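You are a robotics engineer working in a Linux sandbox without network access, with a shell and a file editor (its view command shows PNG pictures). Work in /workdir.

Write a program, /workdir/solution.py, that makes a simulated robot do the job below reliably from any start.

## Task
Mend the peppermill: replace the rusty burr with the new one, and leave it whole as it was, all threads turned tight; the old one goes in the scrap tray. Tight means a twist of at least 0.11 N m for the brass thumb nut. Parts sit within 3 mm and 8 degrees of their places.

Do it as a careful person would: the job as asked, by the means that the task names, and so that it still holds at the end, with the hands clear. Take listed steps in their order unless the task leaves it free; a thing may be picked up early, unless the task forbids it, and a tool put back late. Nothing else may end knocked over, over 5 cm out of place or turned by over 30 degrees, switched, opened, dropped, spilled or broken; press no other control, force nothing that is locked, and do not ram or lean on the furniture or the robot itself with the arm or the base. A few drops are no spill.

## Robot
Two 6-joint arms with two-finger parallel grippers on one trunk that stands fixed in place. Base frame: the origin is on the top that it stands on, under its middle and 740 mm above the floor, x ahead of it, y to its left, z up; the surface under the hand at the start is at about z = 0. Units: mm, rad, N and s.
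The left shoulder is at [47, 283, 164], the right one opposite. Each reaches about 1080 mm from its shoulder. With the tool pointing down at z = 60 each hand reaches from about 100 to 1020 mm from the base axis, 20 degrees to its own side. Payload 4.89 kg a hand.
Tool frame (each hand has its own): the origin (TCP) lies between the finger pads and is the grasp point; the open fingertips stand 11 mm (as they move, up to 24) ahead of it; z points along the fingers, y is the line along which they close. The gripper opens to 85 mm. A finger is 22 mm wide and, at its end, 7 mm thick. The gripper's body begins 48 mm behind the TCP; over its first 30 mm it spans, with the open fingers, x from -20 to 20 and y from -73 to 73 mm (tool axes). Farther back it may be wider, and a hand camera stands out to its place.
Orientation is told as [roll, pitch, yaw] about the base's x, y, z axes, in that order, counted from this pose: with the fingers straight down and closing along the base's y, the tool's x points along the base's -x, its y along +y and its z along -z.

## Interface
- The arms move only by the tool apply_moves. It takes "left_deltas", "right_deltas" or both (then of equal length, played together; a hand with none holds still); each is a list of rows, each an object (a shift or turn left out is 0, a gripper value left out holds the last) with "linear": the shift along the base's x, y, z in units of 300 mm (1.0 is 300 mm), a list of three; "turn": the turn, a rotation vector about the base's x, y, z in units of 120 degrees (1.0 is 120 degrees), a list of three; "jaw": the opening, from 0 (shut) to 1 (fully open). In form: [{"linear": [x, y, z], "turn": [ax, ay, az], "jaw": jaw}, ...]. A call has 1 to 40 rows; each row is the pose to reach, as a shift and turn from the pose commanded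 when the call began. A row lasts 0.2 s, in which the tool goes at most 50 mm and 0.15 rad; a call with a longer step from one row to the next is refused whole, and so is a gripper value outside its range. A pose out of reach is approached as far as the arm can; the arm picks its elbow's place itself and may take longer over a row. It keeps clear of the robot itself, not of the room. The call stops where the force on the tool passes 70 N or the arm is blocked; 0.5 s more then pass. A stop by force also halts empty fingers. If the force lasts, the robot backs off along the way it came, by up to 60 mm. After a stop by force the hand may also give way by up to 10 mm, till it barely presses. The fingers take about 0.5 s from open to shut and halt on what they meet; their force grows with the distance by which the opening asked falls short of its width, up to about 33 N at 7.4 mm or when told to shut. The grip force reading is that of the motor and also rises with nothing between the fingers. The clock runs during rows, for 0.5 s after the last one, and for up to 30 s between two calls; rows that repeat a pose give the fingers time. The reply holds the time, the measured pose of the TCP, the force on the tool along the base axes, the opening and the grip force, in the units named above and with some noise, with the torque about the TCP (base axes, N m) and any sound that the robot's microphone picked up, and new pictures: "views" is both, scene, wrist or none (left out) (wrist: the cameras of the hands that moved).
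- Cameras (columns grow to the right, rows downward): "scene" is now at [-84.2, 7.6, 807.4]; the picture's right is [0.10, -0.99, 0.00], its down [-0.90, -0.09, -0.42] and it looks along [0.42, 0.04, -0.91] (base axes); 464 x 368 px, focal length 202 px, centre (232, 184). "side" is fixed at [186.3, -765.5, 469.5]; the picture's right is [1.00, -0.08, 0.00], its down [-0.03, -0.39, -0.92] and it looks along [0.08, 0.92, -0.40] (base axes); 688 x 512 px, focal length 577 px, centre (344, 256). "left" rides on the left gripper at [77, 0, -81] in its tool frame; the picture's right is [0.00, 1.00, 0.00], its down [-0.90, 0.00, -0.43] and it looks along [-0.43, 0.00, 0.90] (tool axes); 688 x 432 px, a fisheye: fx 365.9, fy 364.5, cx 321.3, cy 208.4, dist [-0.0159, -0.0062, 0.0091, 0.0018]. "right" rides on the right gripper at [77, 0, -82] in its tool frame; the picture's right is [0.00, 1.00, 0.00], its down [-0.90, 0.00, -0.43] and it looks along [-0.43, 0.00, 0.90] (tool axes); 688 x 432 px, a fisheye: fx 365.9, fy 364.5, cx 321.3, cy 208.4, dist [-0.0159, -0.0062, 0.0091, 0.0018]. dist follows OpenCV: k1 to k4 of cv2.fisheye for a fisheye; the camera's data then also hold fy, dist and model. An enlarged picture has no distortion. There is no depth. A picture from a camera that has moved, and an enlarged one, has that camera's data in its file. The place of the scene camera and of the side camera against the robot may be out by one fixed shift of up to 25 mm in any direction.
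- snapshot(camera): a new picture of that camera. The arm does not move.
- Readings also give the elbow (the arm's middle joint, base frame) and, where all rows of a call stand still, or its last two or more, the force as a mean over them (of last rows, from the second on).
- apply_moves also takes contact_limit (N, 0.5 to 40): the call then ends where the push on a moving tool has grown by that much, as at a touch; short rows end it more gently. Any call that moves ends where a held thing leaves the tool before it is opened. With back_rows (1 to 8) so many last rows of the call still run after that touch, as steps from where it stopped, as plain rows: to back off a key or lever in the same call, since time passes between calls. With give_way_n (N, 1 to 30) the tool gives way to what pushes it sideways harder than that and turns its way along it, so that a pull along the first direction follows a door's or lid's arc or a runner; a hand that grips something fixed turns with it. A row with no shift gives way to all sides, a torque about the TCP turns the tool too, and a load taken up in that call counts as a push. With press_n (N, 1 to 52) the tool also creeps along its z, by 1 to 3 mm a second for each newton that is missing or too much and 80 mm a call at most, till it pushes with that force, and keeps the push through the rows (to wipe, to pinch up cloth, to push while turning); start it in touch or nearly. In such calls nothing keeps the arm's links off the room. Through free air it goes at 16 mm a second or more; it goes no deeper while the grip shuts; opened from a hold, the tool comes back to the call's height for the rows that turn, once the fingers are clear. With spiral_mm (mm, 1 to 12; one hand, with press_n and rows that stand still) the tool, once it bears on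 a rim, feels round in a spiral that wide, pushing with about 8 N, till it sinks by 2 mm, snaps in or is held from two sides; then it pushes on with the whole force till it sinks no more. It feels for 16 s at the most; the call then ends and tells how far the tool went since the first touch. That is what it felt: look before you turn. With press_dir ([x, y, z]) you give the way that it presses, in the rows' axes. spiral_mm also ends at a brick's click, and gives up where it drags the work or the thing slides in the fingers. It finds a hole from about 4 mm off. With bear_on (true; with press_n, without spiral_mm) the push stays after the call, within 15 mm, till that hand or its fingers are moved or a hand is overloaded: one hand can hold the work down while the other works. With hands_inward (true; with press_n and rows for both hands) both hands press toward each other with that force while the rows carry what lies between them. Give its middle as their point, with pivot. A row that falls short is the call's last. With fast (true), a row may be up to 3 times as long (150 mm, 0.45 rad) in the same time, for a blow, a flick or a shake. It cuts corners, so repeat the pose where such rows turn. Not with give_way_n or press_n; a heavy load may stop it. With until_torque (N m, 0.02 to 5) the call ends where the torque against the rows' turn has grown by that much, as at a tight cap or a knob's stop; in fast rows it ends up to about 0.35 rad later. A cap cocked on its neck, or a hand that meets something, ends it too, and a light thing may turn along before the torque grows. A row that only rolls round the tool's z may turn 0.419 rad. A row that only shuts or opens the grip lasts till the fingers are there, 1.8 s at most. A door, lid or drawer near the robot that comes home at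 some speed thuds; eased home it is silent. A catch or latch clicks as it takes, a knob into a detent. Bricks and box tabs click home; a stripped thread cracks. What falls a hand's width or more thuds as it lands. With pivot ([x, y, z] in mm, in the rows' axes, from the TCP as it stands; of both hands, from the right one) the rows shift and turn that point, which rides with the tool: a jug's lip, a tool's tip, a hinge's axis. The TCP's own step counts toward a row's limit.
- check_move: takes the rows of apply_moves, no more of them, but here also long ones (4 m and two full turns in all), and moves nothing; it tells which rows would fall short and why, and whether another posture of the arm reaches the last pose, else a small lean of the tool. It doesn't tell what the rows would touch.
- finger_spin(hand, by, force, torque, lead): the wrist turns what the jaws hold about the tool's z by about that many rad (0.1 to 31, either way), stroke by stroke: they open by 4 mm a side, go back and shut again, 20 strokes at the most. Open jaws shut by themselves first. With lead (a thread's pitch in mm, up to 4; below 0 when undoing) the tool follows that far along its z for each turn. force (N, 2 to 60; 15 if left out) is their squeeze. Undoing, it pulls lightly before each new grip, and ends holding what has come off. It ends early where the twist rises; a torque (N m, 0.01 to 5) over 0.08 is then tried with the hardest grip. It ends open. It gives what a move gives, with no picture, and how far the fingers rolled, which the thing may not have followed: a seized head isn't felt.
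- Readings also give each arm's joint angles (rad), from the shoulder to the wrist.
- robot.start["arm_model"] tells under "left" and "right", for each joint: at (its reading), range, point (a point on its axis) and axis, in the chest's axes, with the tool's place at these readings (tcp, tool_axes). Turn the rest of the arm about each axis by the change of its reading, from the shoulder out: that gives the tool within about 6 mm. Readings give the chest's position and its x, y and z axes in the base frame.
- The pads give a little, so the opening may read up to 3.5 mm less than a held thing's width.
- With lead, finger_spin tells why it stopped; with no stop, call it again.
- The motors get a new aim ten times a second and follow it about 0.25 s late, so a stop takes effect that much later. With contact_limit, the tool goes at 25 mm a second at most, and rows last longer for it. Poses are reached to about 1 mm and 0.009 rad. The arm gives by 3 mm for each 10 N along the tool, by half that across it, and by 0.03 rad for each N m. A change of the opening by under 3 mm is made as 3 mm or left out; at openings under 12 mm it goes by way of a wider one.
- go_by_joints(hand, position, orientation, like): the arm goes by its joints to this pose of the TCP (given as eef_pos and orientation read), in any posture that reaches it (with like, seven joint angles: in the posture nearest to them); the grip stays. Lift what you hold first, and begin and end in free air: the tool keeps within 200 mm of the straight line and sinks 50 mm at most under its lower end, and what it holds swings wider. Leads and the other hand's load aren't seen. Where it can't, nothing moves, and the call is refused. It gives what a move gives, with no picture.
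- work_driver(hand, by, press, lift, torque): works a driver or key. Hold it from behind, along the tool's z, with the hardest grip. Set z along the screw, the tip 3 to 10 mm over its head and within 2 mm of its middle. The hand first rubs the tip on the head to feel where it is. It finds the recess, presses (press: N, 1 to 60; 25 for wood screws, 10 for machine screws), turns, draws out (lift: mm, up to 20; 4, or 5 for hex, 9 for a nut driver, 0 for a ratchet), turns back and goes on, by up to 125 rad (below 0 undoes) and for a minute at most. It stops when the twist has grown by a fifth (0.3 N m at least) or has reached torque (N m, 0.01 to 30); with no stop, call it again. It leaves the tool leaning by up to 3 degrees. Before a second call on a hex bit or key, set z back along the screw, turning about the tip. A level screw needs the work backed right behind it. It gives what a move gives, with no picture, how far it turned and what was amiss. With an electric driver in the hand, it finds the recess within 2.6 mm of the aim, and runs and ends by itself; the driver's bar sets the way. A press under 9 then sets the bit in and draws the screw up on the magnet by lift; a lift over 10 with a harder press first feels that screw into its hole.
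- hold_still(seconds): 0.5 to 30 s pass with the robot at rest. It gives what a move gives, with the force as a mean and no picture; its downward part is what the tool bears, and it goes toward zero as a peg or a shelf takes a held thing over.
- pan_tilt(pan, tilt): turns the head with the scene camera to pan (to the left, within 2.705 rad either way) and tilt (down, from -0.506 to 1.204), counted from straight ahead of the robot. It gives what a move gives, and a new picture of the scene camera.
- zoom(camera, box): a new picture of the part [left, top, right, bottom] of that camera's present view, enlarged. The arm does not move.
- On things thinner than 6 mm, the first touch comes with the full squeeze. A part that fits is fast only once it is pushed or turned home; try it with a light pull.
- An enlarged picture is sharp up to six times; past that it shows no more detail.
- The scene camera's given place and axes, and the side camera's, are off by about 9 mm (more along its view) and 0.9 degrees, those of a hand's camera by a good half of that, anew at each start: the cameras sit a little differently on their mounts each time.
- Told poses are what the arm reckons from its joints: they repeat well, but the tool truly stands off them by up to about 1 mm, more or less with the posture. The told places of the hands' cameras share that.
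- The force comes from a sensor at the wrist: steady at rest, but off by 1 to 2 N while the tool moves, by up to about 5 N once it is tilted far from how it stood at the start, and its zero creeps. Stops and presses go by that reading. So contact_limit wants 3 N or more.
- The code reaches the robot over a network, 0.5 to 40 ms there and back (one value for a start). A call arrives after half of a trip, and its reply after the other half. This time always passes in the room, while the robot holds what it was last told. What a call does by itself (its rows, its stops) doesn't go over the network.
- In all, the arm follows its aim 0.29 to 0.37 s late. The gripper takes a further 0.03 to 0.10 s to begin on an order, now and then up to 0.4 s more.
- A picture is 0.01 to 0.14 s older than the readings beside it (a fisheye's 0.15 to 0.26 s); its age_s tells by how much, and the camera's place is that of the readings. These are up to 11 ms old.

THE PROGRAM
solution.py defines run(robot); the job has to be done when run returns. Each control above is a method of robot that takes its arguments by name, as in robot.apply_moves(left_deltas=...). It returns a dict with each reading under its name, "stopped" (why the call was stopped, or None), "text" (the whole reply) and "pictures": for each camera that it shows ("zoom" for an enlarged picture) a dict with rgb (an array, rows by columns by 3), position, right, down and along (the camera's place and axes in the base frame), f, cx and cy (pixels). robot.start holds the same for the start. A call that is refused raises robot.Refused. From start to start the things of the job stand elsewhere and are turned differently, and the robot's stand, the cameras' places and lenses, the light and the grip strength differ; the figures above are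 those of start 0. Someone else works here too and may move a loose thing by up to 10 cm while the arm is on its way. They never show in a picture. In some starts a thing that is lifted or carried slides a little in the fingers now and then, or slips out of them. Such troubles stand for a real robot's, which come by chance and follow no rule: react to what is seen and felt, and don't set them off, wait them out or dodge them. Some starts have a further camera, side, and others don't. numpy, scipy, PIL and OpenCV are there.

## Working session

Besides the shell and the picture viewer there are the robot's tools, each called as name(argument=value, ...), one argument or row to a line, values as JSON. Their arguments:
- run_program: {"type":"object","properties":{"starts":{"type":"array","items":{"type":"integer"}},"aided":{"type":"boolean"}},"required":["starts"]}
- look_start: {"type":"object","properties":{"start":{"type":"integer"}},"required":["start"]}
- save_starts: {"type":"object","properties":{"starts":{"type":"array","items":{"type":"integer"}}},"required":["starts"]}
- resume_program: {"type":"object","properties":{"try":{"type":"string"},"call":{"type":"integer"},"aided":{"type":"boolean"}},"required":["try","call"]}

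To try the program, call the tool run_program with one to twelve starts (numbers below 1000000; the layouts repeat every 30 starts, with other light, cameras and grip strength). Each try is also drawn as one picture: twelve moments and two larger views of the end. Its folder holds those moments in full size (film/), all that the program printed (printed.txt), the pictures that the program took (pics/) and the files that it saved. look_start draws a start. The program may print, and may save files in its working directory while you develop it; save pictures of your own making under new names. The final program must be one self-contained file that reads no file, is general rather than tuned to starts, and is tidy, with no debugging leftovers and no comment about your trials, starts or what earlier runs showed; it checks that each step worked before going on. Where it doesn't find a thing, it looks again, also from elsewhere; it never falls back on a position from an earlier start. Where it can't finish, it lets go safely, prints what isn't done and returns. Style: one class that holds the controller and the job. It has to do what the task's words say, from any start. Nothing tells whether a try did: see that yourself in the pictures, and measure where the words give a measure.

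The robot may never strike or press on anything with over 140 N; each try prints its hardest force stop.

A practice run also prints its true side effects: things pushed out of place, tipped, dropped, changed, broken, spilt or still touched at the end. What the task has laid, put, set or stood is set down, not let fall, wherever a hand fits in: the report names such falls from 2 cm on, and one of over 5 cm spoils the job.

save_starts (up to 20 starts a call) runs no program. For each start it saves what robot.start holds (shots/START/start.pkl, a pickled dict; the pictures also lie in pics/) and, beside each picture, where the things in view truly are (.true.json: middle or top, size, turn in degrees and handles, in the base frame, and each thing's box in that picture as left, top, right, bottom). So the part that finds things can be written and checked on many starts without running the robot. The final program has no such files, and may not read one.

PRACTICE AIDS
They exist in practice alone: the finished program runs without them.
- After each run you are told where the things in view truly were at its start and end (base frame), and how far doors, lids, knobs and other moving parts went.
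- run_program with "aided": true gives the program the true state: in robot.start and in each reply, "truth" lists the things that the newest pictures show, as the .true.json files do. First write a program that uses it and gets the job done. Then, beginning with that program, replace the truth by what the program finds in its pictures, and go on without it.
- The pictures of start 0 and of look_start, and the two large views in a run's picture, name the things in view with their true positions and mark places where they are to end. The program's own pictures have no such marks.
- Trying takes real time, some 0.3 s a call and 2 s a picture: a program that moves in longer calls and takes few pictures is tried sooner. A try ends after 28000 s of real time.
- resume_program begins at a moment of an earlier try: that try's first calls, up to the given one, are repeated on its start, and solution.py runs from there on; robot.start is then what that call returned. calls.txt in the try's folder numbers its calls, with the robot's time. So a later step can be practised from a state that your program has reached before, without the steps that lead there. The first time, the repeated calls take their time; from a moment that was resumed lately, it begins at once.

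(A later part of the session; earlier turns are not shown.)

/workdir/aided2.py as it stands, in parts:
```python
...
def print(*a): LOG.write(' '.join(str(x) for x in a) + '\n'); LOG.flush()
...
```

```bash
cd /workdir && cat debug.py && cat replay.py lg.sh mk.sh ed.py summ.py draw.py && ls runs/026_start19 runs/026_start20
```

```text
# ---- development harness (not part of the final program) ----
import pickle as _pickle, time as _time, traceback as _tb, builtins as _b
_LOG = None
_NAMES = {MILL: 'peppermill body', NUT: 'brass thumb nut', CRANK: 'mill crank', HOPPER: 'brass hopper', OLD_BURR: 'rusty burr',
          NEW_BURR: 'new burr', SCRAP: 'scrap tray', SPARES: 'blue spares tray', LEAFLET: 'peppermill leaflet'}
_depth = [0]
def _log(*a):
    _LOG.write('  ' * _depth[0] + ' '.join(str(x) for x in a) + '\n'); _LOG.flush()
def print(*a):
    _log('PRINT', *a); _b.print(*a)
def _p(T):
    e = np.degrees(Rotation.from_matrix(T[:3, :3]).as_euler('ZYX'))
    return '(%.1f %.1f %.1f | %.1f %.1f %.1f)' % (*T[:3, 3], *e)
def _f(x):
    if isinstance(x, np.ndarray) and x.shape == (4, 4): return _p(x)
    if isinstance(x, np.ndarray): return str(np.round(x, 2).tolist()) if x.size < 16 else 'arr%s' % (x.shape,)
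    if isinstance(x, dict): return 'pic#%s' % x.get('call') if 'image' in x else '{%d}' % len(x)
    if isinstance(x, (list, tuple)): return '[' + ', '.join(_f(y) for y in x[:4]) + (', ..' if len(x) > 4 else '') + ']'
    if isinstance(x, (float, np.floating)): return '%.3f' % x
    if callable(x): return x.__name__
    return str(x)
class _Rec:
    def __init__(self, robot):
        self._r = robot; self.start = robot.start; self.Refused = robot.Refused; self.n = 0; self.truth = {}
        self._out = [] if type(robot).__name__ != 'Replay' else None
        self._keep('start', {}, robot.start)
    def _keep(self, name, kw, r):
        for t in r.get('truth') or []: self.truth[t['name']] = dict(t, call=self.n)
        if self._out is not None:
            r2 = {k: v for k, v in r.items() if not k.startswith(('chest', 'head')) and (name == 'start' or not k.startswith('left'))}
            r2['pictures'] = {k: {a: b for a, b in p.items() if a != 'rgb'} for k, p in (r.get('pictures') or {}).items() if k in ('right', 'zoom')}
            if name != 'check_move': r2['text'] = 'head pan' + r['text'].split('head pan')[-1][:400]
            self._out.append((name, {k: v for k, v in kw.items() if 'deltas' not in k}, r2))
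    def __getattr__(self, name):
        def call(**kw):
            r = getattr(self._r, name)(**kw); self.n += 1; self._keep(name, kw, r)
            if name in ('apply_moves', 'hold_still'):
                extra = [e for e in r['text'].split('head pan')[-1].split('\n')[1:] if 'changed by as much' not in e and 'stops so far' not in e and e.strip()]
                opts = {k: v for k, v in kw.items() if 'deltas' not in k}
                if extra or (opts and name != 'hold_still') or any('jaw' in row for row in kw.get('right_deltas', [])):
                    _log('.%d t%.0f' % (self.n, r['clock']), opts or '', r['right_eef_pos'], r['right_orientation'], 'F', r['right_wrist_force'], 'Mz', r['right_moment'][2], 'gap', r['right_finger_gap'], '!!' if extra else '', ' '.join(extra)[:230])
            if name == 'check_move' and 'every row' not in r['text']: _log('.%d check' % self.n, len(kw['right_deltas']), r['text'][:260].replace('\n', ' '))
            return r
        return call
def _truth(self, name):
    t = self.robot.truth.get(_NAMES.get(name))
    if not t or name not in self.things: return ''
    c = np.array(t.get('centre', t.get('top')), float)
    pose = self.hand @ self.grip if self.held == name else self.things[name]
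    mine = place(pose, np.array([[-30. if name == CRANK else 0, 0, 0]]))[0]
    return 'TRUTH#%d %s %s yaw %s tilt %s z %s | est %s err %s' % (t['call'], name, c[:2].tolist(), t.get('yaw'), t.get('tilt'), t.get('foot_top_z'), _p(pose), np.round(mine[:2] - c[:2], 1).tolist())
def _wrapm(m):
    f = getattr(MillMender, m)
    quiet = m in ('match', 'is_part', 'choose', 'adjust', 'sweep')
    def g(self, *a, **k):
        if not quiet:
            _log('>%s #%d' % (m, self.robot.n), *[_f(x) for x in a], *['%s=%s' % (x, _f(y)) for x, y in k.items()]); _depth[0] += 1
        t0 = _time.process_time()
        try:
            r = f(self, *a, **k)
        except Exception as e:
            if not quiet: _depth[0] -= 1
            _log('<%s RAISED %r' % (m, e)); raise
        if not quiet: _depth[0] -= 1
        name = a[0] if a and isinstance(a[0], str) else MILL if m in ('see_mill', 'calibrate', 'find_mill') else self.held if m == 'measure_grip' else NUT if m == 'measure_nut' else LEAFLET if m == 'find_leaflet' else None
        if m == 'match': _log('match', _f(a[0]), a[1], _f(r))
        elif m == 'adjust':
            if len(a[0]) > 1: _log('adjust', np.round(r[0], 3).tolist(), _f(r[1]))
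        elif m == 'is_part':
            face = place(a[2], FACE[a[0]][:, :3]); c = np.median(sample(a[1]['image'], self.project(a[1], face)) - self.table_colour, axis=0)
            _log('is_part', a[0], r, 'q %.2f' % a[3], 'col %.2f' % self.colour_matches(a[0], a[1], face).mean(), 'rg %.2f bg %.2f g %.2f' % (c[0] - c[1], c[2] - c[1], c[1]))
        elif m == 'sweep':
            if len(a[1]) > 1: _log('sweep', np.round(r[0][0], 2).tolist(), '%.2f' % r[1])
        elif m == 'choose': _log('choose', _f(r))
        else:
            extra = _truth(self, name) if m in ('see_mill', 'calibrate', 'find_mill', 'measure_grip', 'locate', 'measure_nut', 'find_tray', 'find_leaflet', 'search') else ''
            if m == 'measure_grip': extra = 'grip ' + _p(self.grip) + ' ' + extra
            if m == 'calibrate': extra = 'mount ' + _p(self.mount) + ' ' + extra
            if r is not None or extra: _log('<%s' % m, _f(r), 'cpu %.1f' % (_time.process_time() - t0), extra)
        return r
    g.__name__ = m
    setattr(MillMender, m, g)
for _m in ('get_ready survey find_tray find_leaflet find_mill calibrate see_mill see_on_shaft see_resting measure_grip scan search plan_grasp locate pick '
           'close_on let_go set_down park scrap fit bring grip_nut measure_nut nut_comes_off unscrew torque_up run_down tighten withdraw match is_part choose adjust sweep '
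           'find_fallen stand_up check_end crank_is_straight straighten_crank').split():
    if hasattr(MillMender, _m): _wrapm(_m)
_note = MillMender.note
MillMender.note = lambda self, picture: dict(_note(self, picture), call=self.robot.n)


def run(robot, log='log.txt', hook=None):
    global _LOG
    _LOG = open(log, 'w'); _depth[0] = 0
    rec = _Rec(robot)
    job = MillMender(rec)
    if hook: hook(job)
    try:
        job.run()
    except Exception:
        _log(_tb.format_exc()); _b.print(_tb.format_exc()[-600:])
    _log('END calls', rec.n, 'clock', job.state['clock'], 'cpu', _time.process_time())
    if rec._out is not None:
        import lzma
        open('rec.pkl', 'wb').write(lzma.compress(_pickle.dumps(rec._out)))
    return job
import pickle, glob, cv2, numpy as np, sys
class Diverged(BaseException): pass
class Refused(Exception): pass
def records(run):
    d = run if run.startswith('runs') else 'runs/' + run
    import lzma
    out = pickle.loads(lzma.decompress(open(d + '/rec.pkl', 'rb').read()))
    fs = sorted([f for f in glob.glob(d + '/pics/*.png') if ('_right' in f or '_zoom' in f) and '/000_' not in f], key=lambda f: int(f.split('/')[-1].split('_')[0]))
    for name, kw, r in out:
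        for k, p in r['pictures'].items():
            if name == 'start': p['rgb'] = cv2.imread(d + '/pics/000_right.png')[:, :, ::-1].copy()
            elif fs: p['file'] = fs.pop(0)
    return out
def loaded(p):
    return dict(p, rgb=cv2.imread(p['file'])[:, :, ::-1].copy()) if 'file' in p else p
class Replay:
    replay = True; Refused = Refused
    def __init__(self, run, stop=None):
        self.recs = records(run); self.start = self.recs[0][2]; self.i = 0; self.stop = stop
    def __getattr__(self, name):
        def call(**kw):
            self.i += 1
            if self.i >= len(self.recs) or self.recs[self.i][0] != name or (self.stop and self.i > self.stop): raise Diverged(self.i, name)
            r = dict(self.recs[self.i][2]); r['pictures'] = {k: loaded(p) for k, p in r['pictures'].items()}
            return r
        return call
def job_at(run, stop, S=None):
    """Replays a run with its own solution.py up to a call; returns the job and the module."""
    import importlib.util
    if S is None:
        spec = importlib.util.spec_from_file_location('sol', 'runs/%s/solution.py' % run); S = importlib.util.module_from_spec(spec); spec.loader.exec_module(S)
    box = []
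    try: S.run(Replay(run, stop), log='/tmp/replay.txt', hook=box.append)
    except Diverged as e: print('replay ended', e)
    return box[0], S
if __name__ == '__main__':
    recs = records(sys.argv[1])
    for i in map(int, sys.argv[2:]):
        n, kw, r = recs[i]
        print(i, n, {k: (len(v) if isinstance(v, list) else v) for k, v in kw.items()}, [p.get('file') for p in r['pictures'].values()], r['text'][:900] if n == 'check_move' else '')
#!/bin/sh
# lg.sh run first_call last_call [width]: condensed log
python3 - "$@" <<'PY'
import sys, re
run, a, b = sys.argv[1], int(sys.argv[2]), int(sys.argv[3]); w = int(sys.argv[4]) if len(sys.argv) > 4 else 190
n = 0; last = ''
for l in open('/workdir/runs/%s/log.txt' % run):
    l = l.strip()
    m = re.match(r'(?:\.|>\w+ #)(\d+)', l)
    if m: n = int(m.group(1))
    if not a <= n <= b: continue
    if re.match(r'>(see_on|see_mill|see_rest|close_on|let_go|plan_gr|locate|measure_grip|park|nut_comes)|<see_on_shaft True|<see_resting \(|<grip_nut \[|choose|<see_mill pic|sweep', l): continue
    if ' check ' in l:
        if ' check ' in last: continue
    last = l
    l = re.sub(r'cpu [0-9.]+ ', '', l); l = re.sub(r'TRUTH#\d+ [a-z ]*', 'T', l); l = l.replace("{'contact_limit': ", '{c').replace(', ', ' ').replace('-0.0 ', '0 ').replace('0.0 ', '0 ') if False else re.sub(r'TRUTH#\d+ [a-z ]*', 'T', l).replace("{'contact_limit': ", '{c').replace(', ', ' ')
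    l = re.sub(r'(?<![\d.])-?0\.0(?!\d)', '0', l); l = re.sub(r'(\d)\.0(?!\d)', r'\1', l)
    if l.startswith('<locate ('): l = '<locate ' + l.split(') ', 1)[1]
    print(l[:w])
PY
#!/bin/sh
cd /workdir && cat main.py debug.py > solution.py && python3 -c "import solution" && echo ok
class Ed:
    def __init__(self, f='main.py'): self.f = f; self.s = open(f).read()
    def __call__(self, a, b, n=1):
        assert self.s.count(a) == n, (self.s.count(a), a)
        self.s = self.s.replace(a, b)
    def between(self, a, b, new):
        assert self.s.count(a) == 1, (self.s.count(a), a)
        i = self.s.index(a); j = self.s.index(b, i + 1)
        self.s = self.s[:i] + new + self.s[j:]
    def save(self): open(self.f, 'w').write(self.s)
import sys, re, glob, collections, numpy as np
q = collections.defaultdict(list)
for d in sorted(glob.glob('runs/%s_*' % sys.argv[1]), key=lambda d: int(d.split('start')[1])):
    L = [l.strip() for l in open(d + '/log.txt')]
    ev = []; n = 0; ctx = ''
    for i, l in enumerate(L):
        m = re.match(r'(?:\.|>\w+ #)(\d+)', l)
        if m: n = int(m.group(1))
        if l.startswith('PRINT') and 'mended' not in l: ev.append('#%d %s' % (n, l[6:].replace('; trying again', '')[:70]))
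        if l.startswith('>straighten') or l.startswith('>stand_up'): ev.append('#%d %s' % (n, l[:22]))
        if 'Traceback' in l: ev.append('TRACEBACK')
        if re.match(r'>(see_mill|see_on_shaft|see_resting|measure_grip)', l): ctx = l.split()[0][1:]
        m = re.match(r'match pic#(\d+) ([a-z ]+) \[.*, ([\d.]+)\]', l)
        if m: q[ctx, m.group(2)].append((float(m.group(3)), d.split('start')[1] + '#' + m.group(1)))
    sp = sum('spiral_mm' in l for l in L); tq = [l.split()[1] for l in L if l.startswith('<torque_up')]
    cal = [l.split()[-1] for l in L if l.startswith('adjust')][-1:]
    print(d.split('start')[1], 'ok' if any('mended' in l for l in L) else 'FAIL', L[-1].split(' cpu')[0][4:], 'cal', cal, 'spirals', sp, 'torque', tq, ev)
if len(sys.argv) > 2:
    for k in sorted(q):
        v = sorted(q[k]); print(k, len(v), 'med %.2f' % v[len(v) // 2][0], v[:4])
import sys, cv2, numpy as np, replay
def overlay(job, S, pic, rgb, poses=None, scale=1):
    im = np.ascontiguousarray(rgb[:, :, ::-1]); im = cv2.resize(im, None, fx=scale, fy=scale, interpolation=cv2.INTER_CUBIC)
    if poses is None:
        poses = {n: p for n, p in job.resting().items() if n in S.OUTLINE}
        if job.held: poses[job.held] = pic['hand'] @ job.grip
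    for n, p in poses.items():
        for u, v in job.project(pic, S.place(p, job.visible(pic, n, poses)[:, :3])):
            cv2.circle(im, (int((u + .5) * scale * 16 - 8), int((v + .5) * scale * 16 - 8)), 20, (0, 255, 0), -1, cv2.LINE_AA, 4)
    return im
if __name__ == '__main__':
    run = sys.argv[1]; ims = []
    for c in map(int, sys.argv[2:]):
        job, S = replay.job_at(run, c)
        p = replay.loaded(list(job.robot._r.recs[c][2]['pictures'].values())[0]); pic = job.note(p)
        print(c, p['file'], p['rgb'].shape, p.get('age_s'))
        im = overlay(job, S, pic, p['rgb']); ims.append(cv2.resize(im, (int(im.shape[1] * 600 / im.shape[0]), 600)))
    cv2.imwrite('v/a.png', np.hstack(ims))
runs/026_start19:
calls.txt
film.png
log.txt
printed.txt
rec.pkl
solution.py

runs/026_start20:
calls.txt
film.png
log.txt
printed.txt
rec.pkl
solution.py
```

```bash
cd /workdir && ./lg.sh 026_start19 92 140 230; sed -n 95,135p runs/026_start19/calls.txt | cut -c1-220
```

```text
match pic#93 thumb nut [(151.6 67.2 133.4 | 120.3 0.3 0.1) 0.943]
is_part thumb nut True q 0.94 col 1.00 rg 0.09 bg -0.92 g -0.07
<locate T[152 67] yaw 60 tilt 0 z [133 152] | est (151.6 67.2 133.4 | 120.3 0.3 0.1) err [-0.4 0.2]
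<measure_nut 133.358 T[152 67] yaw 60 tilt 0 z [133 152] | est (151.6 67.2 133.4 | 120.3 0.3 0.1) err [-0.4 0.2]
>grip_nut #93 133 -2.850
.94 t161  [151 67.1 200.6] [0.005 0 2.098] F [-0.7 -0.7 -0.3] Mz 0 gap 36.9
.97 t171 {c6} [151.7 67.3 159.6] [-0.002 -0.003 -1.721] F [0.4 -0.4 0.1] Mz 0.02 gap 36.9
.99 t173  [151.9 67.3 159.7] [0 -0.003 -1.728] F [1 -0.5 0.6] Mz 0.03 gap 24.9
<nut_comes_off True cpu 0
>set_down #103 [(230 -70 0 | 120.3 0 0) (230 -70 0 | 74.5 0 0) (230 -70 0 | 166.2 0 0) (220 -80 0 | 120.3 0 0) ..]
.105 t184  [198.4 -14.8 220] [0.004 -0.002 2.857] F [-0.3 -0.6 0] Mz 0 gap 0 !! heard: thud stopped in row 11 (right hand): the held thing left the tool; the commanded pose is now the measured one
<set_down RAISED InterruptedError('the thumb nut slipped out of the fingers')
<park RAISED InterruptedError('the thumb nut slipped out of the fingers')
PRINT the thumb nut slipped out of the fingers; trying again
>search #105 thumb nut
.106 t185  [198.3 -14.8 219.8] [0.004 -0.002 2.857] F [-0.3 -0.5 0.1] Mz 0.01 gap 84.7
>scan #106 thumb nut [198.32 -14.89]
match pic#111 thumb nut [(168.6 101.1 65 | 163.7 0 0) 0.309]
is_part thumb nut False q 0.31 col 0.00 rg 0.48 bg -0.35 g -1.48
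match pic#113 thumb nut [(167.4 144.5 0 | 163.7 0 0) 0.143]
is_part thumb nut False q 0.14 col 0.00 rg -0.03 bg 0.14 g -0.71
match pic#115 thumb nut [(209.7 -106.3 0 | 163.7 0 0) 0.716]
is_part thumb nut True q 0.72 col 1.00 rg 0.09 bg -1.01 g -0.00
<scan True cpu 0.7
<search None T[210 -106] yaw 64 tilt 0 z [0 19] | est (209.7 -106.3 0 | 163.7 0 0) err [-0.3 -0.3]
>bring #115 crank park is_parked
>pick #115 crank
<plan_grasp (0 0 27 | 0 0 0) cpu 0
.117 t196  [198.1 -15.1 289.9] [-0.002 -0.005 0.941] F [-0.2 -0.9 -0.4] Mz -0.01 gap 36.9
match pic#120 mill body [(153.7 68.6 0 | 121.2 0 0) 0.181]
match pic#120 mill body [(153.7 68.5 0 | 97.7 0 0) 0.204]
>find_mill #129 [pic#123 pic#126 pic#129]
<find_mill True T[154 69] yaw -10 tilt 0 z [0 137] | est (153.2 68.8 0 | 168.5 0 0) err [-0.8 -0.2]
<see_mill RAISED InterruptedError('the mill had moved')
<locate RAISED InterruptedError('the mill had moved')
<pick RAISED InterruptedError('the mill had moved')
PRINT the mill had moved; trying again
>pick #132 crank
<plan_grasp (0 0 27 | 0 0 0) cpu 0
.134 t220  [139.8 68.1 289.7] [-0.002 0 1.147] F [-0.5 0 0.3] Mz 0 gap 36.9
match pic#137 mill body [(153.2 68.9 0 | 169.9 0 0) 0.804]
match pic#137 crank [(153.2 68.7 116.5 | 169.7 -4.5 -0.1) 0.958]
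is_part crank True q 0.96 col 1.00 rg -0.19 bg 0.25 g -0.72
<locate T[185 63] yaw -10 tilt 5 z [109 146] | est (153.2 68.7 116.5 | 169.7 -4.5 -0.1) err [-2.4 0.3]
.139 t229 {c6} [153.5 68.8 143.2] [0.002 -0.004 2.962] F [-0.6 -0.9 0.4] Mz 0 gap 36.9
.140 t230  [153.5 68.8 143.2] [0.002 -0.004 2.962] F [-0.7 -0.6 0.6] Mz 0.01 gap 19.9
95 166.2 s apply_moves
96 168.5 s apply_moves
97 170.8 s apply_moves
98 171.9 s hold_still
99 173.0 s apply_moves
100 176.7 s apply_moves
101 178.1 s apply_moves
102 179.6 s apply_moves
103 180.9 s apply_moves
104 180.9 s check_move
105 183.6 s apply_moves
106 185.1 s apply_moves
107 189.1 s apply_moves
108 190.2 s hold_still
109 190.2 s snapshot
110 191.5 s hold_still
111 191.5 s zoom
112 192.8 s hold_still
113 192.8 s zoom
114 194.1 s hold_still
115 194.1 s zoom
116 194.2 s check_move
117 195.5 s apply_moves
118 198.4 s apply_moves
119 199.5 s hold_still
120 199.5 s zoom
121 204.8 s apply_moves
122 205.9 s hold_still
123 205.9 s snapshot
124 208.4 s apply_moves
125 209.5 s hold_still
126 209.5 s snapshot
127 211.8 s apply_moves
128 212.9 s hold_still
129 212.9 s snapshot
130 215.8 s apply_moves
131 216.9 s hold_still
132 216.9 s zoom
133 218.8 s check_move
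134 219.7 s apply_moves
135 223.6 s apply_moves
```

View /workdir/runs/026_start19/film.png

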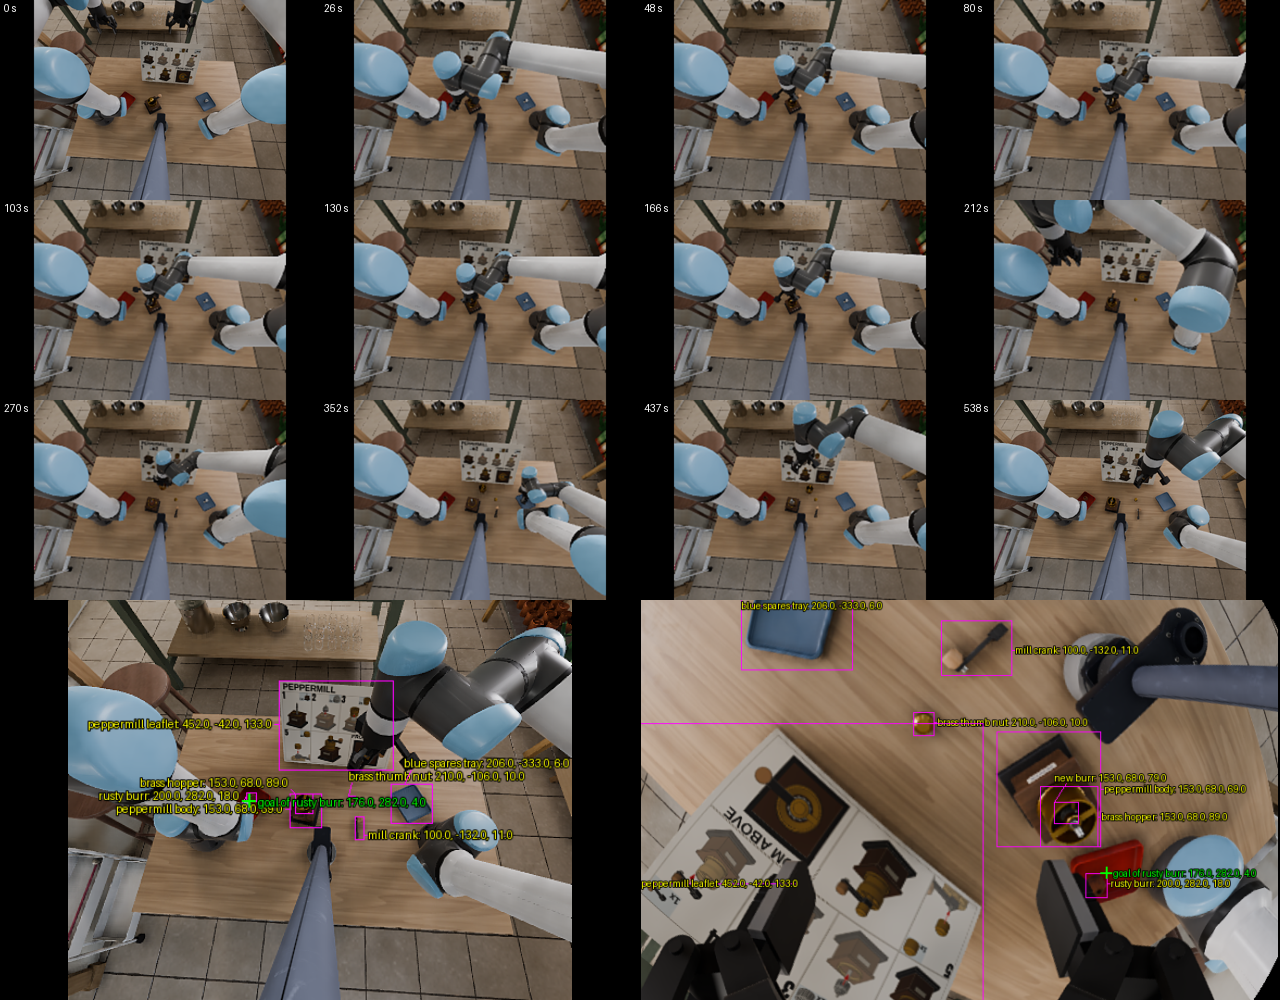

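```bash
cd /workdir && python3 - <<'E'
import lzma,pickle
out=pickle.loads(lzma.decompress(open('runs/026_start19/rec.pkl','rb').read()))
for i,(n,kw,r) in enumerate(out[:140]):
    if i<60: continue
    t={x['name']:x for x in r.get('truth') or []}
    s=''
    for k in ('peppermill body','mill crank','brass thumb nut'):
        if k in t: s+=' | %s %s yaw %s tilt %s'%(k[:8],t[k].get('centre',t[k].get('top')),t[k].get('yaw'),t[k].get('tilt'))
    print(i,n,kw if n!='zoom' else '',r.get('right_eef_pos'),r.get('right_orientation'),r.get('right_wrist_force'),r.get('right_moment'),s)
E
```

```text
60 apply_moves {} [151.8, 67.0, 157.6] [-0.002, -0.002, -2.309] [-0.1, -1.1, 0.0] [0.12, -0.03, -0.03]  | peppermi [152.0, 67.0, 69.0] yaw -60.0 tilt 0 | mill cra [168.0, 40.0, 128.0] yaw -60.0 tilt 5 | brass th [152.0, 67.0, 140.0] yaw 167.0 tilt 0
61 apply_moves {} [151.8, 67.0, 157.6] [-0.002, -0.002, -2.307] [0.3, -0.6, -0.5] [0.08, 0.04, -0.01]  | peppermi [152.0, 67.0, 69.0] yaw -60.0 tilt 0 | mill cra [168.0, 40.0, 128.0] yaw -60.0 tilt 5 | brass th [152.0, 67.0, 140.0] yaw 167.0 tilt 0
62 apply_moves {} [152.0, 67.0, 158.1] [0.002, -0.004, -1.726] [-0.6, -1.2, 0.2] [0.16, -0.08, 0.0]  | peppermi [152.0, 67.0, 69.0] yaw -60.0 tilt 0 | mill cra [168.0, 40.0, 128.0] yaw -60.0 tilt 5 | brass th [152.0, 67.0, 140.0] yaw 167.0 tilt 0
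63 apply_moves {} [151.9, 66.9, 158.1] [0.002, -0.003, -1.724] [-0.7, -0.9, -0.1] [0.11, -0.1, 0.0]  | peppermi [152.0, 67.0, 69.0] yaw -60.0 tilt 0 | mill cra [168.0, 40.0, 128.0] yaw -60.0 tilt 5 | brass th [152.0, 67.0, 140.0] yaw 167.0 tilt 0
64 hold_still {'seconds': 0.6} [151.9, 66.9, 158.1] [0.002, -0.003, -1.724] [-0.7, -1.0, 0.3] [0.12, -0.12, 0.0]  | peppermi [152.0, 67.0, 69.0] yaw -60.0 tilt 0 | mill cra [168.0, 40.0, 128.0] yaw -60.0 tilt 5 | brass th [152.0, 67.0, 140.0] yaw 167.0 tilt 0
65 apply_moves {} [151.9, 66.8, 158.2] [0.002, -0.003, -1.724] [-1.3, -0.4, 0.1] [0.08, -0.05, 0.0]  | peppermi [152.0, 67.0, 69.0] yaw -60.0 tilt 0 | mill cra [168.0, 40.0, 128.0] yaw -60.0 tilt 5 | brass th [152.0, 67.0, 140.0] yaw 166.0 tilt 0
66 apply_moves {} [151.7, 67.0, 159.1] [0.002, -0.002, -2.311] [-0.4, -0.9, -0.2] [0.08, -0.04, -0.02]  | peppermi [152.0, 67.0, 69.0] yaw -60.0 tilt 0 | mill cra [168.0, 40.0, 128.0] yaw -60.0 tilt 5 | brass th [152.0, 67.0, 141.0] yaw 133.0 tilt 0
67 apply_moves {} [151.7, 67.0, 159.1] [0.002, -0.002, -2.311] [-0.7, -0.3, -0.9] [0.03, -0.1, -0.01]  | peppermi [152.0, 67.0, 69.0] yaw -60.0 tilt 0 | mill cra [168.0, 40.0, 128.0] yaw -60.0 tilt 5 | brass th [152.0, 67.0, 141.0] yaw 133.0 tilt 0
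68 apply_moves {} [152.1, 67.0, 159.0] [-0.002, -0.004, -1.725] [-0.6, -0.6, 0.4] [0.07, -0.1, 0.0]  | peppermi [152.0, 67.0, 69.0] yaw -60.0 tilt 0 | mill cra [168.0, 40.0, 128.0] yaw -60.0 tilt 5 | brass th [152.0, 67.0, 141.0] yaw 133.0 tilt 0
69 apply_moves {} [152.0, 66.9, 159.0] [0.0, -0.004, -1.723] [-0.4, -0.5, 0.3] [0.06, -0.07, 0.0]  | peppermi [152.0, 67.0, 69.0] yaw -60.0 tilt 0 | mill cra [168.0, 40.0, 128.0] yaw -60.0 tilt 5 | brass th [152.0, 67.0, 141.0] yaw 133.0 tilt 0
70 hold_still {'seconds': 0.6} [152.1, 66.9, 159.0] [0.0, -0.004, -1.723] [-0.4, -0.7, 0.0] [0.08, -0.06, 0.01]  | peppermi [152.0, 67.0, 69.0] yaw -60.0 tilt 0 | mill cra [168.0, 40.0, 128.0] yaw -60.0 tilt 5 | brass th [152.0, 67.0, 141.0] yaw 133.0 tilt 0
71 apply_moves {} [151.6, 67.1, 159.2] [-0.002, -0.004, -1.723] [-2.9, 0.5, -0.1] [0.06, -0.03, 0.02]  | peppermi [152.0, 67.0, 69.0] yaw -59.0 tilt 0 | mill cra [168.0, 40.0, 128.0] yaw -59.0 tilt 5 | brass th [152.0, 67.0, 141.0] yaw 132.0 tilt 0
72 apply_moves {} [151.8, 67.0, 160.0] [-0.002, -0.003, -2.308] [-1.5, -0.9, -0.8] [0.09, -0.2, -0.02]  | peppermi [152.0, 67.0, 69.0] yaw -59.0 tilt 0 | mill cra [168.0, 40.0, 128.0] yaw -59.0 tilt 5 | brass th [152.0, 67.0, 142.0] yaw 99.0 tilt 0
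73 apply_moves {} [151.8, 67.0, 160.0] [-0.002, -0.003, -2.308] [-0.9, -0.4, -7.0] [0.11, -0.16, 0.01]  | peppermi [152.0, 67.0, 69.0] yaw -59.0 tilt 0 | mill cra [168.0, 40.0, 128.0] yaw -59.0 tilt 5 | brass th [152.0, 67.0, 142.0] yaw 99.0 tilt 0
74 apply_moves {} [151.8, 67.0, 160.0] [-0.002, -0.003, -2.308] [-1.6, -1.4, -1.4] [0.09, -0.19, 0.01]  | peppermi [152.0, 67.0, 69.0] yaw -59.0 tilt 0 | mill cra [168.0, 40.0, 128.0] yaw -59.0 tilt 5 | brass th [152.0, 67.0, 142.0] yaw 99.0 tilt 0
75 apply_moves {} [151.8, 67.0, 160.0] [-0.002, -0.003, -2.308] [-1.2, -0.7, -0.9] [0.08, -0.17, 0.0]  | peppermi [152.0, 67.0, 69.0] yaw -59.0 tilt 0 | mill cra [168.0, 40.0, 128.0] yaw -59.0 tilt 5 | brass th [152.0, 67.0, 142.0] yaw 99.0 tilt 0
76 apply_moves {} [151.8, 66.9, 159.7] [-0.002, -0.002, -1.724] [-1.0, 0.0, -0.1] [0.02, -0.15, 0.02]  | peppermi [152.0, 67.0, 69.0] yaw -59.0 tilt 0 | mill cra [168.0, 40.0, 128.0] yaw -59.0 tilt 5 | brass th [152.0, 67.0, 142.0] yaw 99.0 tilt 0
77 apply_moves {} [151.8, 66.9, 159.7] [-0.002, 0.0, -1.722] [-1.1, -0.2, 0.0] [0.05, -0.16, 0.01]  | peppermi [152.0, 67.0, 69.0] yaw -59.0 tilt 0 | mill cra [168.0, 40.0, 128.0] yaw -59.0 tilt 5 | brass th [152.0, 67.0, 142.0] yaw 99.0 tilt 0
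78 hold_still {'seconds': 0.6} [151.8, 66.9, 159.7] [-0.002, 0.0, -1.722] [-0.4, 0.0, 0.0] [0.01, -0.07, 0.01]  | peppermi [152.0, 67.0, 69.0] yaw -59.0 tilt 0 | mill cra [168.0, 40.0, 128.0] yaw -59.0 tilt 5 | brass th [152.0, 67.0, 142.0] yaw 99.0 tilt 0
79 apply_moves {} [151.7, 67.0, 159.8] [-0.002, 0.0, -1.722] [-0.9, 0.2, -0.1] [0.03, -0.1, 0.01]  | peppermi [152.0, 67.0, 69.0] yaw -59.0 tilt 0 | mill cra [168.0, 40.0, 128.0] yaw -59.0 tilt 5 | brass th [152.0, 67.0, 142.0] yaw 98.0 tilt 0
80 apply_moves {} [151.8, 67.2, 160.3] [0.0, -0.002, -2.308] [-0.2, -0.2, 0.3] [0.05, -0.04, 0.0]  | peppermi [152.0, 67.0, 69.0] yaw -59.0 tilt 0 | mill cra [168.0, 40.0, 128.0] yaw -59.0 tilt 5 | brass th [152.0, 67.0, 143.0] yaw 65.0 tilt 0
81 apply_moves {} [151.9, 67.3, 162.3] [0.0, -0.002, -2.309] [0.1, -0.5, -1.0] [0.04, 0.01, 0.0]  | peppermi [152.0, 67.0, 69.0] yaw -59.0 tilt 0 | mill cra [168.0, 40.0, 128.0] yaw -59.0 tilt 5 | brass th [152.0, 67.0, 144.0] yaw 65.0 tilt 0
82 apply_moves {} [151.9, 67.4, 164.1] [0.0, -0.002, -2.307] [-0.5, -0.3, -0.7] [0.05, -0.08, 0.01]  | peppermi [152.0, 67.0, 69.0] yaw -59.0 tilt 0 | mill cra [168.0, 40.0, 128.0] yaw -59.0 tilt 5 | brass th [152.0, 67.0, 146.0] yaw 65.0 tilt 0
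83 apply_moves {} [151.5, 67.1, 194.4] [0.0, -0.002, -2.307] [-0.5, 0.1, -1.6] [-0.03, -0.08, -0.01]  | peppermi [152.0, 67.0, 69.0] yaw -59.0 tilt 0 | mill cra [168.0, 40.0, 128.0] yaw -59.0 tilt 5 | brass th [152.0, 67.0, 177.0] yaw 65.0 tilt 0
84 check_move {} None None None None  | peppermi [152.0, 67.0, 69.0] yaw -59.0 tilt 0 | mill cra [168.0, 40.0, 128.0] yaw -59.0 tilt 5 | brass th [152.0, 67.0, 177.0] yaw 65.0 tilt 0
85 apply_moves {} [161.4, 49.9, 220.1] [-0.004, 0.002, -2.546] [-0.6, 0.1, -1.1] [-0.05, -0.09, -0.01]  | peppermi [152.0, 67.0, 69.0] yaw -59.0 tilt 0 | mill cra [168.0, 40.0, 128.0] yaw -59.0 tilt 5 | brass th [152.0, 67.0, 143.0] yaw 60.0 tilt 0
86 apply_moves {} [161.5, 49.9, 220.1] [-0.004, 0.002, -2.548] [-0.6, 0.0, -0.9] [-0.02, -0.08, 0.0]  | peppermi [152.0, 67.0, 69.0] yaw -59.0 tilt 0 | mill cra [168.0, 40.0, 128.0] yaw -59.0 tilt 5 | brass th [152.0, 67.0, 143.0] yaw 60.0 tilt 0
87 apply_moves {} [151.8, 67.0, 220.2] [0.005, 0.0, 2.096] [-0.1, -0.9, 0.0] [0.12, -0.04, 0.0]  | peppermi [152.0, 67.0, 69.0] yaw -59.0 tilt 0 | mill cra [168.0, 40.0, 128.0] yaw -59.0 tilt 5 | brass th [152.0, 67.0, 143.0] yaw 60.0 tilt 0
88 hold_still {'seconds': 0.6} [151.9, 67.0, 220.2] [0.005, 0.0, 2.098] [-0.4, -1.0, -0.2] [0.13, -0.08, 0.0]  | peppermi [152.0, 67.0, 69.0] yaw -59.0 tilt 0 | mill cra [168.0, 40.0, 128.0] yaw -59.0 tilt 5 | brass th [152.0, 67.0, 143.0] yaw 60.0 tilt 0
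89 zoom  None None None None  | peppermi [152.0, 67.0, 69.0] yaw -59.0 tilt 0 | mill cra [168.0, 40.0, 128.0] yaw -59.0 tilt 5 | brass th [152.0, 67.0, 143.0] yaw 60.0 tilt 0
90 apply_moves {} [151.9, 67.0, 220.2] [0.005, 0.0, 2.098] [0.0, -1.0, 0.0] [0.15, -0.01, 0.0]  | peppermi [152.0, 67.0, 69.0] yaw -59.0 tilt 0 | mill cra [168.0, 40.0, 128.0] yaw -59.0 tilt 5 | brass th [152.0, 67.0, 143.0] yaw 60.0 tilt 0
91 apply_moves {} [151.0, 67.1, 200.5] [0.005, 0.0, 2.098] [-0.5, -0.5, -0.4] [0.05, -0.07, 0.0]  | peppermi [152.0, 67.0, 69.0] yaw -59.0 tilt 0 | mill cra [168.0, 40.0, 128.0] yaw -59.0 tilt 5 | brass th [152.0, 67.0, 143.0] yaw 60.0 tilt 0
92 hold_still {'seconds': 0.6} [151.0, 67.1, 200.6] [0.005, 0.0, 2.098] [-0.8, -0.9, -0.2] [0.11, -0.11, 0.0]  | peppermi [152.0, 67.0, 69.0] yaw -59.0 tilt 0 | mill cra [168.0, 40.0, 128.0] yaw -59.0 tilt 5 | brass th [152.0, 67.0, 143.0] yaw 60.0 tilt 0
93 zoom  None None None None  | peppermi [152.0, 67.0, 69.0] yaw -59.0 tilt 0 | mill cra [168.0, 40.0, 128.0] yaw -59.0 tilt 5 | brass th [152.0, 67.0, 143.0] yaw 60.0 tilt 0
94 apply_moves {} [151.0, 67.1, 200.6] [0.005, 0.0, 2.098] [-0.7, -0.7, -0.3] [0.08, -0.09, 0.0]  | peppermi [152.0, 67.0, 69.0] yaw -59.0 tilt 0 | mill cra [168.0, 40.0, 128.0] yaw -59.0 tilt 5 | brass th [152.0, 67.0, 143.0] yaw 60.0 tilt 0
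95 apply_moves {} [151.7, 67.4, 200.1] [-0.002, -0.002, -0.709] [-0.9, -1.1, -0.6] [0.13, -0.14, 0.01]  | peppermi [152.0, 67.0, 69.0] yaw -59.0 tilt 0 | mill cra [168.0, 40.0, 128.0] yaw -59.0 tilt 5 | brass th [152.0, 67.0, 143.0] yaw 60.0 tilt 0
96 apply_moves {} [151.7, 67.4, 199.9] [-0.002, -0.003, -1.723] [0.0, -0.6, 0.0] [0.07, 0.0, 0.02]  | peppermi [152.0, 67.0, 69.0] yaw -59.0 tilt 0 | mill cra [168.0, 40.0, 128.0] yaw -59.0 tilt 5 | brass th [152.0, 67.0, 143.0] yaw 60.0 tilt 0
97 apply_moves {'contact_limit': 6} [151.7, 67.3, 159.6] [-0.002, -0.003, -1.721] [0.4, -0.4, 0.1] [0.04, 0.05, 0.02]  | peppermi [152.0, 67.0, 69.0] yaw -59.0 tilt 0 | mill cra [168.0, 40.0, 128.0] yaw -59.0 tilt 5 | brass th [152.0, 67.0, 143.0] yaw 60.0 tilt 0
98 hold_still {'seconds': 0.6} [151.6, 67.3, 159.6] [-0.002, -0.003, -1.721] [0.2, -0.3, 0.2] [0.04, 0.03, 0.02]  | peppermi [152.0, 67.0, 69.0] yaw -59.0 tilt 0 | mill cra [168.0, 40.0, 128.0] yaw -59.0 tilt 5 | brass th [152.0, 67.0, 143.0] yaw 60.0 tilt 0
99 apply_moves {} [151.9, 67.3, 159.7] [0.0, -0.003, -1.728] [1.0, -0.5, 0.6] [0.05, -0.07, 0.03]  | peppermi [152.0, 67.0, 69.0] yaw -59.0 tilt 0 | mill cra [168.0, 40.0, 128.0] yaw -59.0 tilt 5 | brass th [152.0, 67.0, 142.0] yaw 60.0 tilt 0
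100 apply_moves {} [152.0, 66.8, 159.1] [0.002, -0.005, -2.323] [-0.8, -1.3, 0.2] [0.11, -0.18, -0.39]  | peppermi [154.0, 69.0, 69.0] yaw -10.0 tilt 0 | mill cra [185.0, 63.0, 128.0] yaw -10.0 tilt 5 | brass th [154.0, 69.0, 143.0] yaw 111.0 tilt 0
101 apply_moves {} [151.7, 67.2, 162.0] [0.0, -0.004, -2.311] [-0.9, -1.2, -0.9] [0.17, -0.12, -0.01]  | peppermi [154.0, 69.0, 69.0] yaw -10.0 tilt 0 | mill cra [185.0, 63.0, 128.0] yaw -10.0 tilt 5 | brass th [154.0, 69.0, 146.0] yaw 111.0 tilt 0
102 apply_moves {} [151.9, 67.1, 163.9] [0.0, -0.004, -2.311] [-0.6, -1.0, -0.7] [0.12, -0.1, -0.01]  | peppermi [154.0, 69.0, 69.0] yaw -10.0 tilt 0 | mill cra [185.0, 63.0, 128.0] yaw -10.0 tilt 5 | brass th [154.0, 69.0, 147.0] yaw 111.0 tilt 0
103 apply_moves {} [151.8, 67.0, 194.6] [0.0, -0.004, -2.311] [-0.1, -0.9, -0.9] [0.1, -0.01, -0.02]  | peppermi [154.0, 69.0, 69.0] yaw -10.0 tilt 0 | mill cra [185.0, 63.0, 128.0] yaw -10.0 tilt 5 | brass th [154.0, 69.0, 178.0] yaw 111.0 tilt 0
104 check_move {} None None None None  | peppermi [154.0, 69.0, 69.0] yaw -10.0 tilt 0 | mill cra [185.0, 63.0, 128.0] yaw -10.0 tilt 5 | brass th [154.0, 69.0, 178.0] yaw 111.0 tilt 0
105 apply_moves {} [198.4, -14.8, 220.0] [0.004, -0.002, 2.857] [-0.3, -0.6, 0.0] [0.08, -0.04, 0.0]  | peppermi [154.0, 69.0, 69.0] yaw -10.0 tilt 0 | mill cra [185.0, 63.0, 128.0] yaw -10.0 tilt 5 | brass th [210.0, -106.0, 10.0] yaw 64.0 tilt 0
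106 apply_moves {} [198.3, -14.8, 219.8] [0.004, -0.002, 2.857] [-0.3, -0.5, 0.1] [0.06, -0.04, 0.01]  | peppermi [154.0, 69.0, 69.0] yaw -10.0 tilt 0 | mill cra [185.0, 63.0, 128.0] yaw -10.0 tilt 5 | brass th [210.0, -106.0, 10.0] yaw 64.0 tilt 0
107 apply_moves {} [198.0, -15.2, 290.0] [-0.002, -0.005, 0.939] [-0.2, -1.3, -0.5] [0.16, 0.01, -0.01]  | peppermi [154.0, 69.0, 69.0] yaw -10.0 tilt 0 | mill cra [185.0, 63.0, 128.0] yaw -10.0 tilt 5 | brass th [210.0, -106.0, 10.0] yaw 64.0 tilt 0
108 hold_still {'seconds': 0.6} [198.1, -15.1, 290.0] [-0.002, -0.005, 0.941] [-0.5, -0.8, -0.7] [0.1, -0.05, -0.02]  | peppermi [154.0, 69.0, 69.0] yaw -10.0 tilt 0 | mill cra [185.0, 63.0, 128.0] yaw -10.0 tilt 5 | brass th [210.0, -106.0, 10.0] yaw 64.0 tilt 0
109 snapshot {'camera': 'right'} None None None None  | peppermi [154.0, 69.0, 69.0] yaw -10.0 tilt 0 | mill cra [185.0, 63.0, 128.0] yaw -10.0 tilt 5 | brass th [210.0, -106.0, 10.0] yaw 64.0 tilt 0
110 hold_still {'seconds': 0.6} [198.1, -15.1, 290.0] [-0.002, -0.005, 0.941] [-0.3, -1.3, -0.7] [0.18, -0.02, -0.02]  | peppermi [154.0, 69.0, 69.0] yaw -10.0 tilt 0 | mill cra [185.0, 63.0, 128.0] yaw -10.0 tilt 5 | brass th [210.0, -106.0, 10.0] yaw 64.0 tilt 0
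111 zoom  None None None None  | peppermi [154.0, 69.0, 69.0] yaw -10.0 tilt 0 | mill cra [185.0, 63.0, 128.0] yaw -10.0 tilt 5 | brass th [210.0, -106.0, 10.0] yaw 64.0 tilt 0
112 hold_still {'seconds': 0.6} [198.1, -15.1, 290.0] [-0.002, -0.005, 0.941] [-0.7, -1.2, -0.5] [0.15, -0.07, -0.01]  | peppermi [154.0, 69.0, 69.0] yaw -10.0 tilt 0 | mill cra [185.0, 63.0, 128.0] yaw -10.0 tilt 5 | brass th [210.0, -106.0, 10.0] yaw 64.0 tilt 0
113 zoom  None None None None  | peppermi [154.0, 69.0, 69.0] yaw -10.0 tilt 0 | mill cra [185.0, 63.0, 128.0] yaw -10.0 tilt 5 | brass th [210.0, -106.0, 10.0] yaw 64.0 tilt 0
114 hold_still {'seconds': 0.6} [198.1, -15.1, 290.0] [-0.002, -0.005, 0.941] [-0.5, -0.9, -0.5] [0.11, -0.04, -0.01]  | peppermi [154.0, 69.0, 69.0] yaw -10.0 tilt 0 | mill cra [185.0, 63.0, 128.0] yaw -10.0 tilt 5 | brass th [210.0, -106.0, 10.0] yaw 64.0 tilt 0
115 zoom  None None None None  | peppermi [154.0, 69.0, 69.0] yaw -10.0 tilt 0 | mill cra [185.0, 63.0, 128.0] yaw -10.0 tilt 5 | brass th [210.0, -106.0, 10.0] yaw 64.0 tilt 0
116 check_move {} None None None None  | peppermi [154.0, 69.0, 69.0] yaw -10.0 tilt 0 | mill cra [185.0, 63.0, 128.0] yaw -10.0 tilt 5 | brass th [210.0, -106.0, 10.0] yaw 64.0 tilt 0
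117 apply_moves {} [198.1, -15.1, 289.9] [-0.002, -0.005, 0.941] [-0.2, -0.9, -0.4] [0.12, 0.0, -0.01]  | peppermi [154.0, 69.0, 69.0] yaw -10.0 tilt 0 | mill cra [185.0, 63.0, 128.0] yaw -10.0 tilt 5 | brass th [210.0, -106.0, 10.0] yaw 64.0 tilt 0
118 apply_moves {} [151.4, 67.4, 200.3] [-0.001, 0.002, 2.095] [-0.3, -0.4, 0.7] [0.04, -0.05, 0.01]  | peppermi [154.0, 69.0, 69.0] yaw -10.0 tilt 0 | mill cra [185.0, 63.0, 128.0] yaw -10.0 tilt 5 | brass th [210.0, -106.0, 10.0] yaw 64.0 tilt 0
119 hold_still {'seconds': 0.6} [151.4, 67.4, 200.2] [-0.001, 0.002, 2.103] [-1.0, -0.7, 0.8] [0.08, -0.14, 0.01]  | peppermi [154.0, 69.0, 69.0] yaw -10.0 tilt 0 | mill cra [185.0, 63.0, 128.0] yaw -10.0 tilt 5 | brass th [210.0, -106.0, 10.0] yaw 64.0 tilt 0
120 zoom  None None None None  | peppermi [154.0, 69.0, 69.0] yaw -10.0 tilt 0 | mill cra [185.0, 63.0, 128.0] yaw -10.0 tilt 5 | brass th [210.0, -106.0, 10.0] yaw 64.0 tilt 0
121 apply_moves {} [229.1, -250.0, 399.9] [0.0, 0.004, -0.002] [-0.1, -0.3, -0.4] [0.02, 0.0, 0.01]  | peppermi [154.0, 69.0, 69.0] yaw -10.0 tilt 0 | mill cra [185.0, 63.0, 128.0] yaw -10.0 tilt 5 | brass th [210.0, -106.0, 10.0] yaw 64.0 tilt 0
122 hold_still {'seconds': 0.6} [229.2, -249.9, 399.9] [-0.003, 0.002, -0.002] [0.1, -0.3, -0.2] [0.03, 0.03, 0.0]  | peppermi [154.0, 69.0, 69.0] yaw -10.0 tilt 0 | mill cra [185.0, 63.0, 128.0] yaw -10.0 tilt 5 | brass th [210.0, -106.0, 10.0] yaw 64.0 tilt 0
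123 snapshot {'camera': 'right'} None None None None  | peppermi [154.0, 69.0, 69.0] yaw -10.0 tilt 0 | mill cra [185.0, 63.0, 128.0] yaw -10.0 tilt 5 | brass th [210.0, -106.0, 10.0] yaw 64.0 tilt 0
124 apply_moves {} [229.7, 0.4, 399.6] [-0.003, 0.002, 0.0] [0.2, -1.3, 0.4] [0.19, 0.01, 0.01]  | peppermi [154.0, 69.0, 69.0] yaw -10.0 tilt 0 | mill cra [185.0, 63.0, 128.0] yaw -10.0 tilt 5 | brass th [210.0, -106.0, 10.0] yaw 64.0 tilt 0
125 hold_still {'seconds': 0.6} [229.8, 0.1, 399.7] [-0.003, 0.002, 0.0] [0.2, -1.4, 0.0] [0.2, 0.0, 0.01]  | peppermi [154.0, 69.0, 69.0] yaw -10.0 tilt 0 | mill cra [185.0, 63.0, 128.0] yaw -10.0 tilt 5 | brass th [210.0, -106.0, 10.0] yaw 64.0 tilt 0
126 snapshot {'camera': 'right'} None None None None  | peppermi [154.0, 69.0, 69.0] yaw -10.0 tilt 0 | mill cra [185.0, 63.0, 128.0] yaw -10.0 tilt 5 | brass th [210.0, -106.0, 10.0] yaw 64.0 tilt 0
127 apply_moves {} [229.6, 230.1, 399.3] [-0.003, 0.002, 0.0] [-0.3, -1.1, -1.2] [0.14, -0.06, 0.0]  | peppermi [154.0, 69.0, 69.0] yaw -10.0 tilt 0 | mill cra [185.0, 63.0, 128.0] yaw -10.0 tilt 5 | brass th [210.0, -106.0, 10.0] yaw 64.0 tilt 0
128 hold_still {'seconds': 0.6} [229.8, 229.9, 399.5] [-0.003, 0.002, 0.0] [-0.3, -1.1, -1.0] [0.13, -0.08, -0.01]  | peppermi [154.0, 69.0, 69.0] yaw -10.0 tilt 0 | mill cra [185.0, 63.0, 128.0] yaw -10.0 tilt 5 | brass th [210.0, -106.0, 10.0] yaw 64.0 tilt 0
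129 snapshot {'camera': 'right'} None None None None  | peppermi [154.0, 69.0, 69.0] yaw -10.0 tilt 0 | mill cra [185.0, 63.0, 128.0] yaw -10.0 tilt 5 | brass th [210.0, -106.0, 10.0] yaw 64.0 tilt 0
130 apply_moves {} [140.0, 68.2, 290.0] [-0.002, 0.002, 1.148] [-0.2, -0.3, 0.7] [0.05, -0.03, -0.01]  | peppermi [154.0, 69.0, 69.0] yaw -10.0 tilt 0 | mill cra [185.0, 63.0, 128.0] yaw -10.0 tilt 5 | brass th [210.0, -106.0, 10.0] yaw 64.0 tilt 0
131 hold_still {'seconds': 0.6} [139.7, 68.1, 289.7] [-0.002, 0.0, 1.147] [-0.8, -0.6, 0.3] [0.07, -0.12, 0.01]  | peppermi [154.0, 69.0, 69.0] yaw -10.0 tilt 0 | mill cra [185.0, 63.0, 128.0] yaw -10.0 tilt 5 | brass th [210.0, -106.0, 10.0] yaw 64.0 tilt 0
132 zoom  None None None None  | peppermi [154.0, 69.0, 69.0] yaw -10.0 tilt 0 | mill cra [185.0, 63.0, 128.0] yaw -10.0 tilt 5 | brass th [210.0, -106.0, 10.0] yaw 64.0 tilt 0
133 check_move {} None None None None  | peppermi [154.0, 69.0, 69.0] yaw -10.0 tilt 0 | mill cra [185.0, 63.0, 128.0] yaw -10.0 tilt 5 | brass th [210.0, -106.0, 10.0] yaw 64.0 tilt 0
134 apply_moves {} [139.8, 68.1, 289.7] [-0.002, 0.0, 1.147] [-0.5, 0.0, 0.3] [-0.01, -0.08, 0.0]  | peppermi [154.0, 69.0, 69.0] yaw -10.0 tilt 0 | mill cra [185.0, 63.0, 128.0] yaw -10.0 tilt 5 | brass th [210.0, -106.0, 10.0] yaw 64.0 tilt 0
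135 apply_moves {} [153.6, 69.0, 199.9] [0.003, -0.004, 2.941] [-1.1, -0.5, 0.6] [0.06, -0.15, 0.02]  | peppermi [154.0, 69.0, 69.0] yaw -10.0 tilt 0 | mill cra [185.0, 63.0, 128.0] yaw -10.0 tilt 5 | brass th [210.0, -106.0, 10.0] yaw 64.0 tilt 0
136 hold_still {'seconds': 0.6} [153.6, 69.0, 199.8] [0.002, -0.004, 2.939] [-1.0, -0.5, 0.5] [0.05, -0.15, 0.01]  | peppermi [154.0, 69.0, 69.0] yaw -10.0 tilt 0 | mill cra [185.0, 63.0, 128.0] yaw -10.0 tilt 5 | brass th [210.0, -106.0, 10.0] yaw 64.0 tilt 0
137 zoom  None None None None  | peppermi [154.0, 69.0, 69.0] yaw -10.0 tilt 0 | mill cra [185.0, 63.0, 128.0] yaw -10.0 tilt 5 | brass th [210.0, -106.0, 10.0] yaw 64.0 tilt 0
138 apply_moves {} [153.6, 69.1, 199.8] [0.002, -0.004, 2.962] [-0.5, -0.4, -0.7] [0.04, -0.08, 0.0]  | peppermi [154.0, 69.0, 69.0] yaw -10.0 tilt 0 | mill cra [185.0, 63.0, 128.0] yaw -10.0 tilt 5 | brass th [210.0, -106.0, 10.0] yaw 64.0 tilt 0
139 apply_moves {'contact_limit': 6} [153.5, 68.8, 143.2] [0.002, -0.004, 2.962] [-0.6, -0.9, 0.4] [0.12, -0.1, 0.0]  | peppermi [154.0, 69.0, 69.0] yaw -10.0 tilt 0 | mill cra [185.0, 63.0, 128.0] yaw -10.0 tilt 5 | brass th [210.0, -106.0, 10.0] yaw 64.0 tilt 0
```

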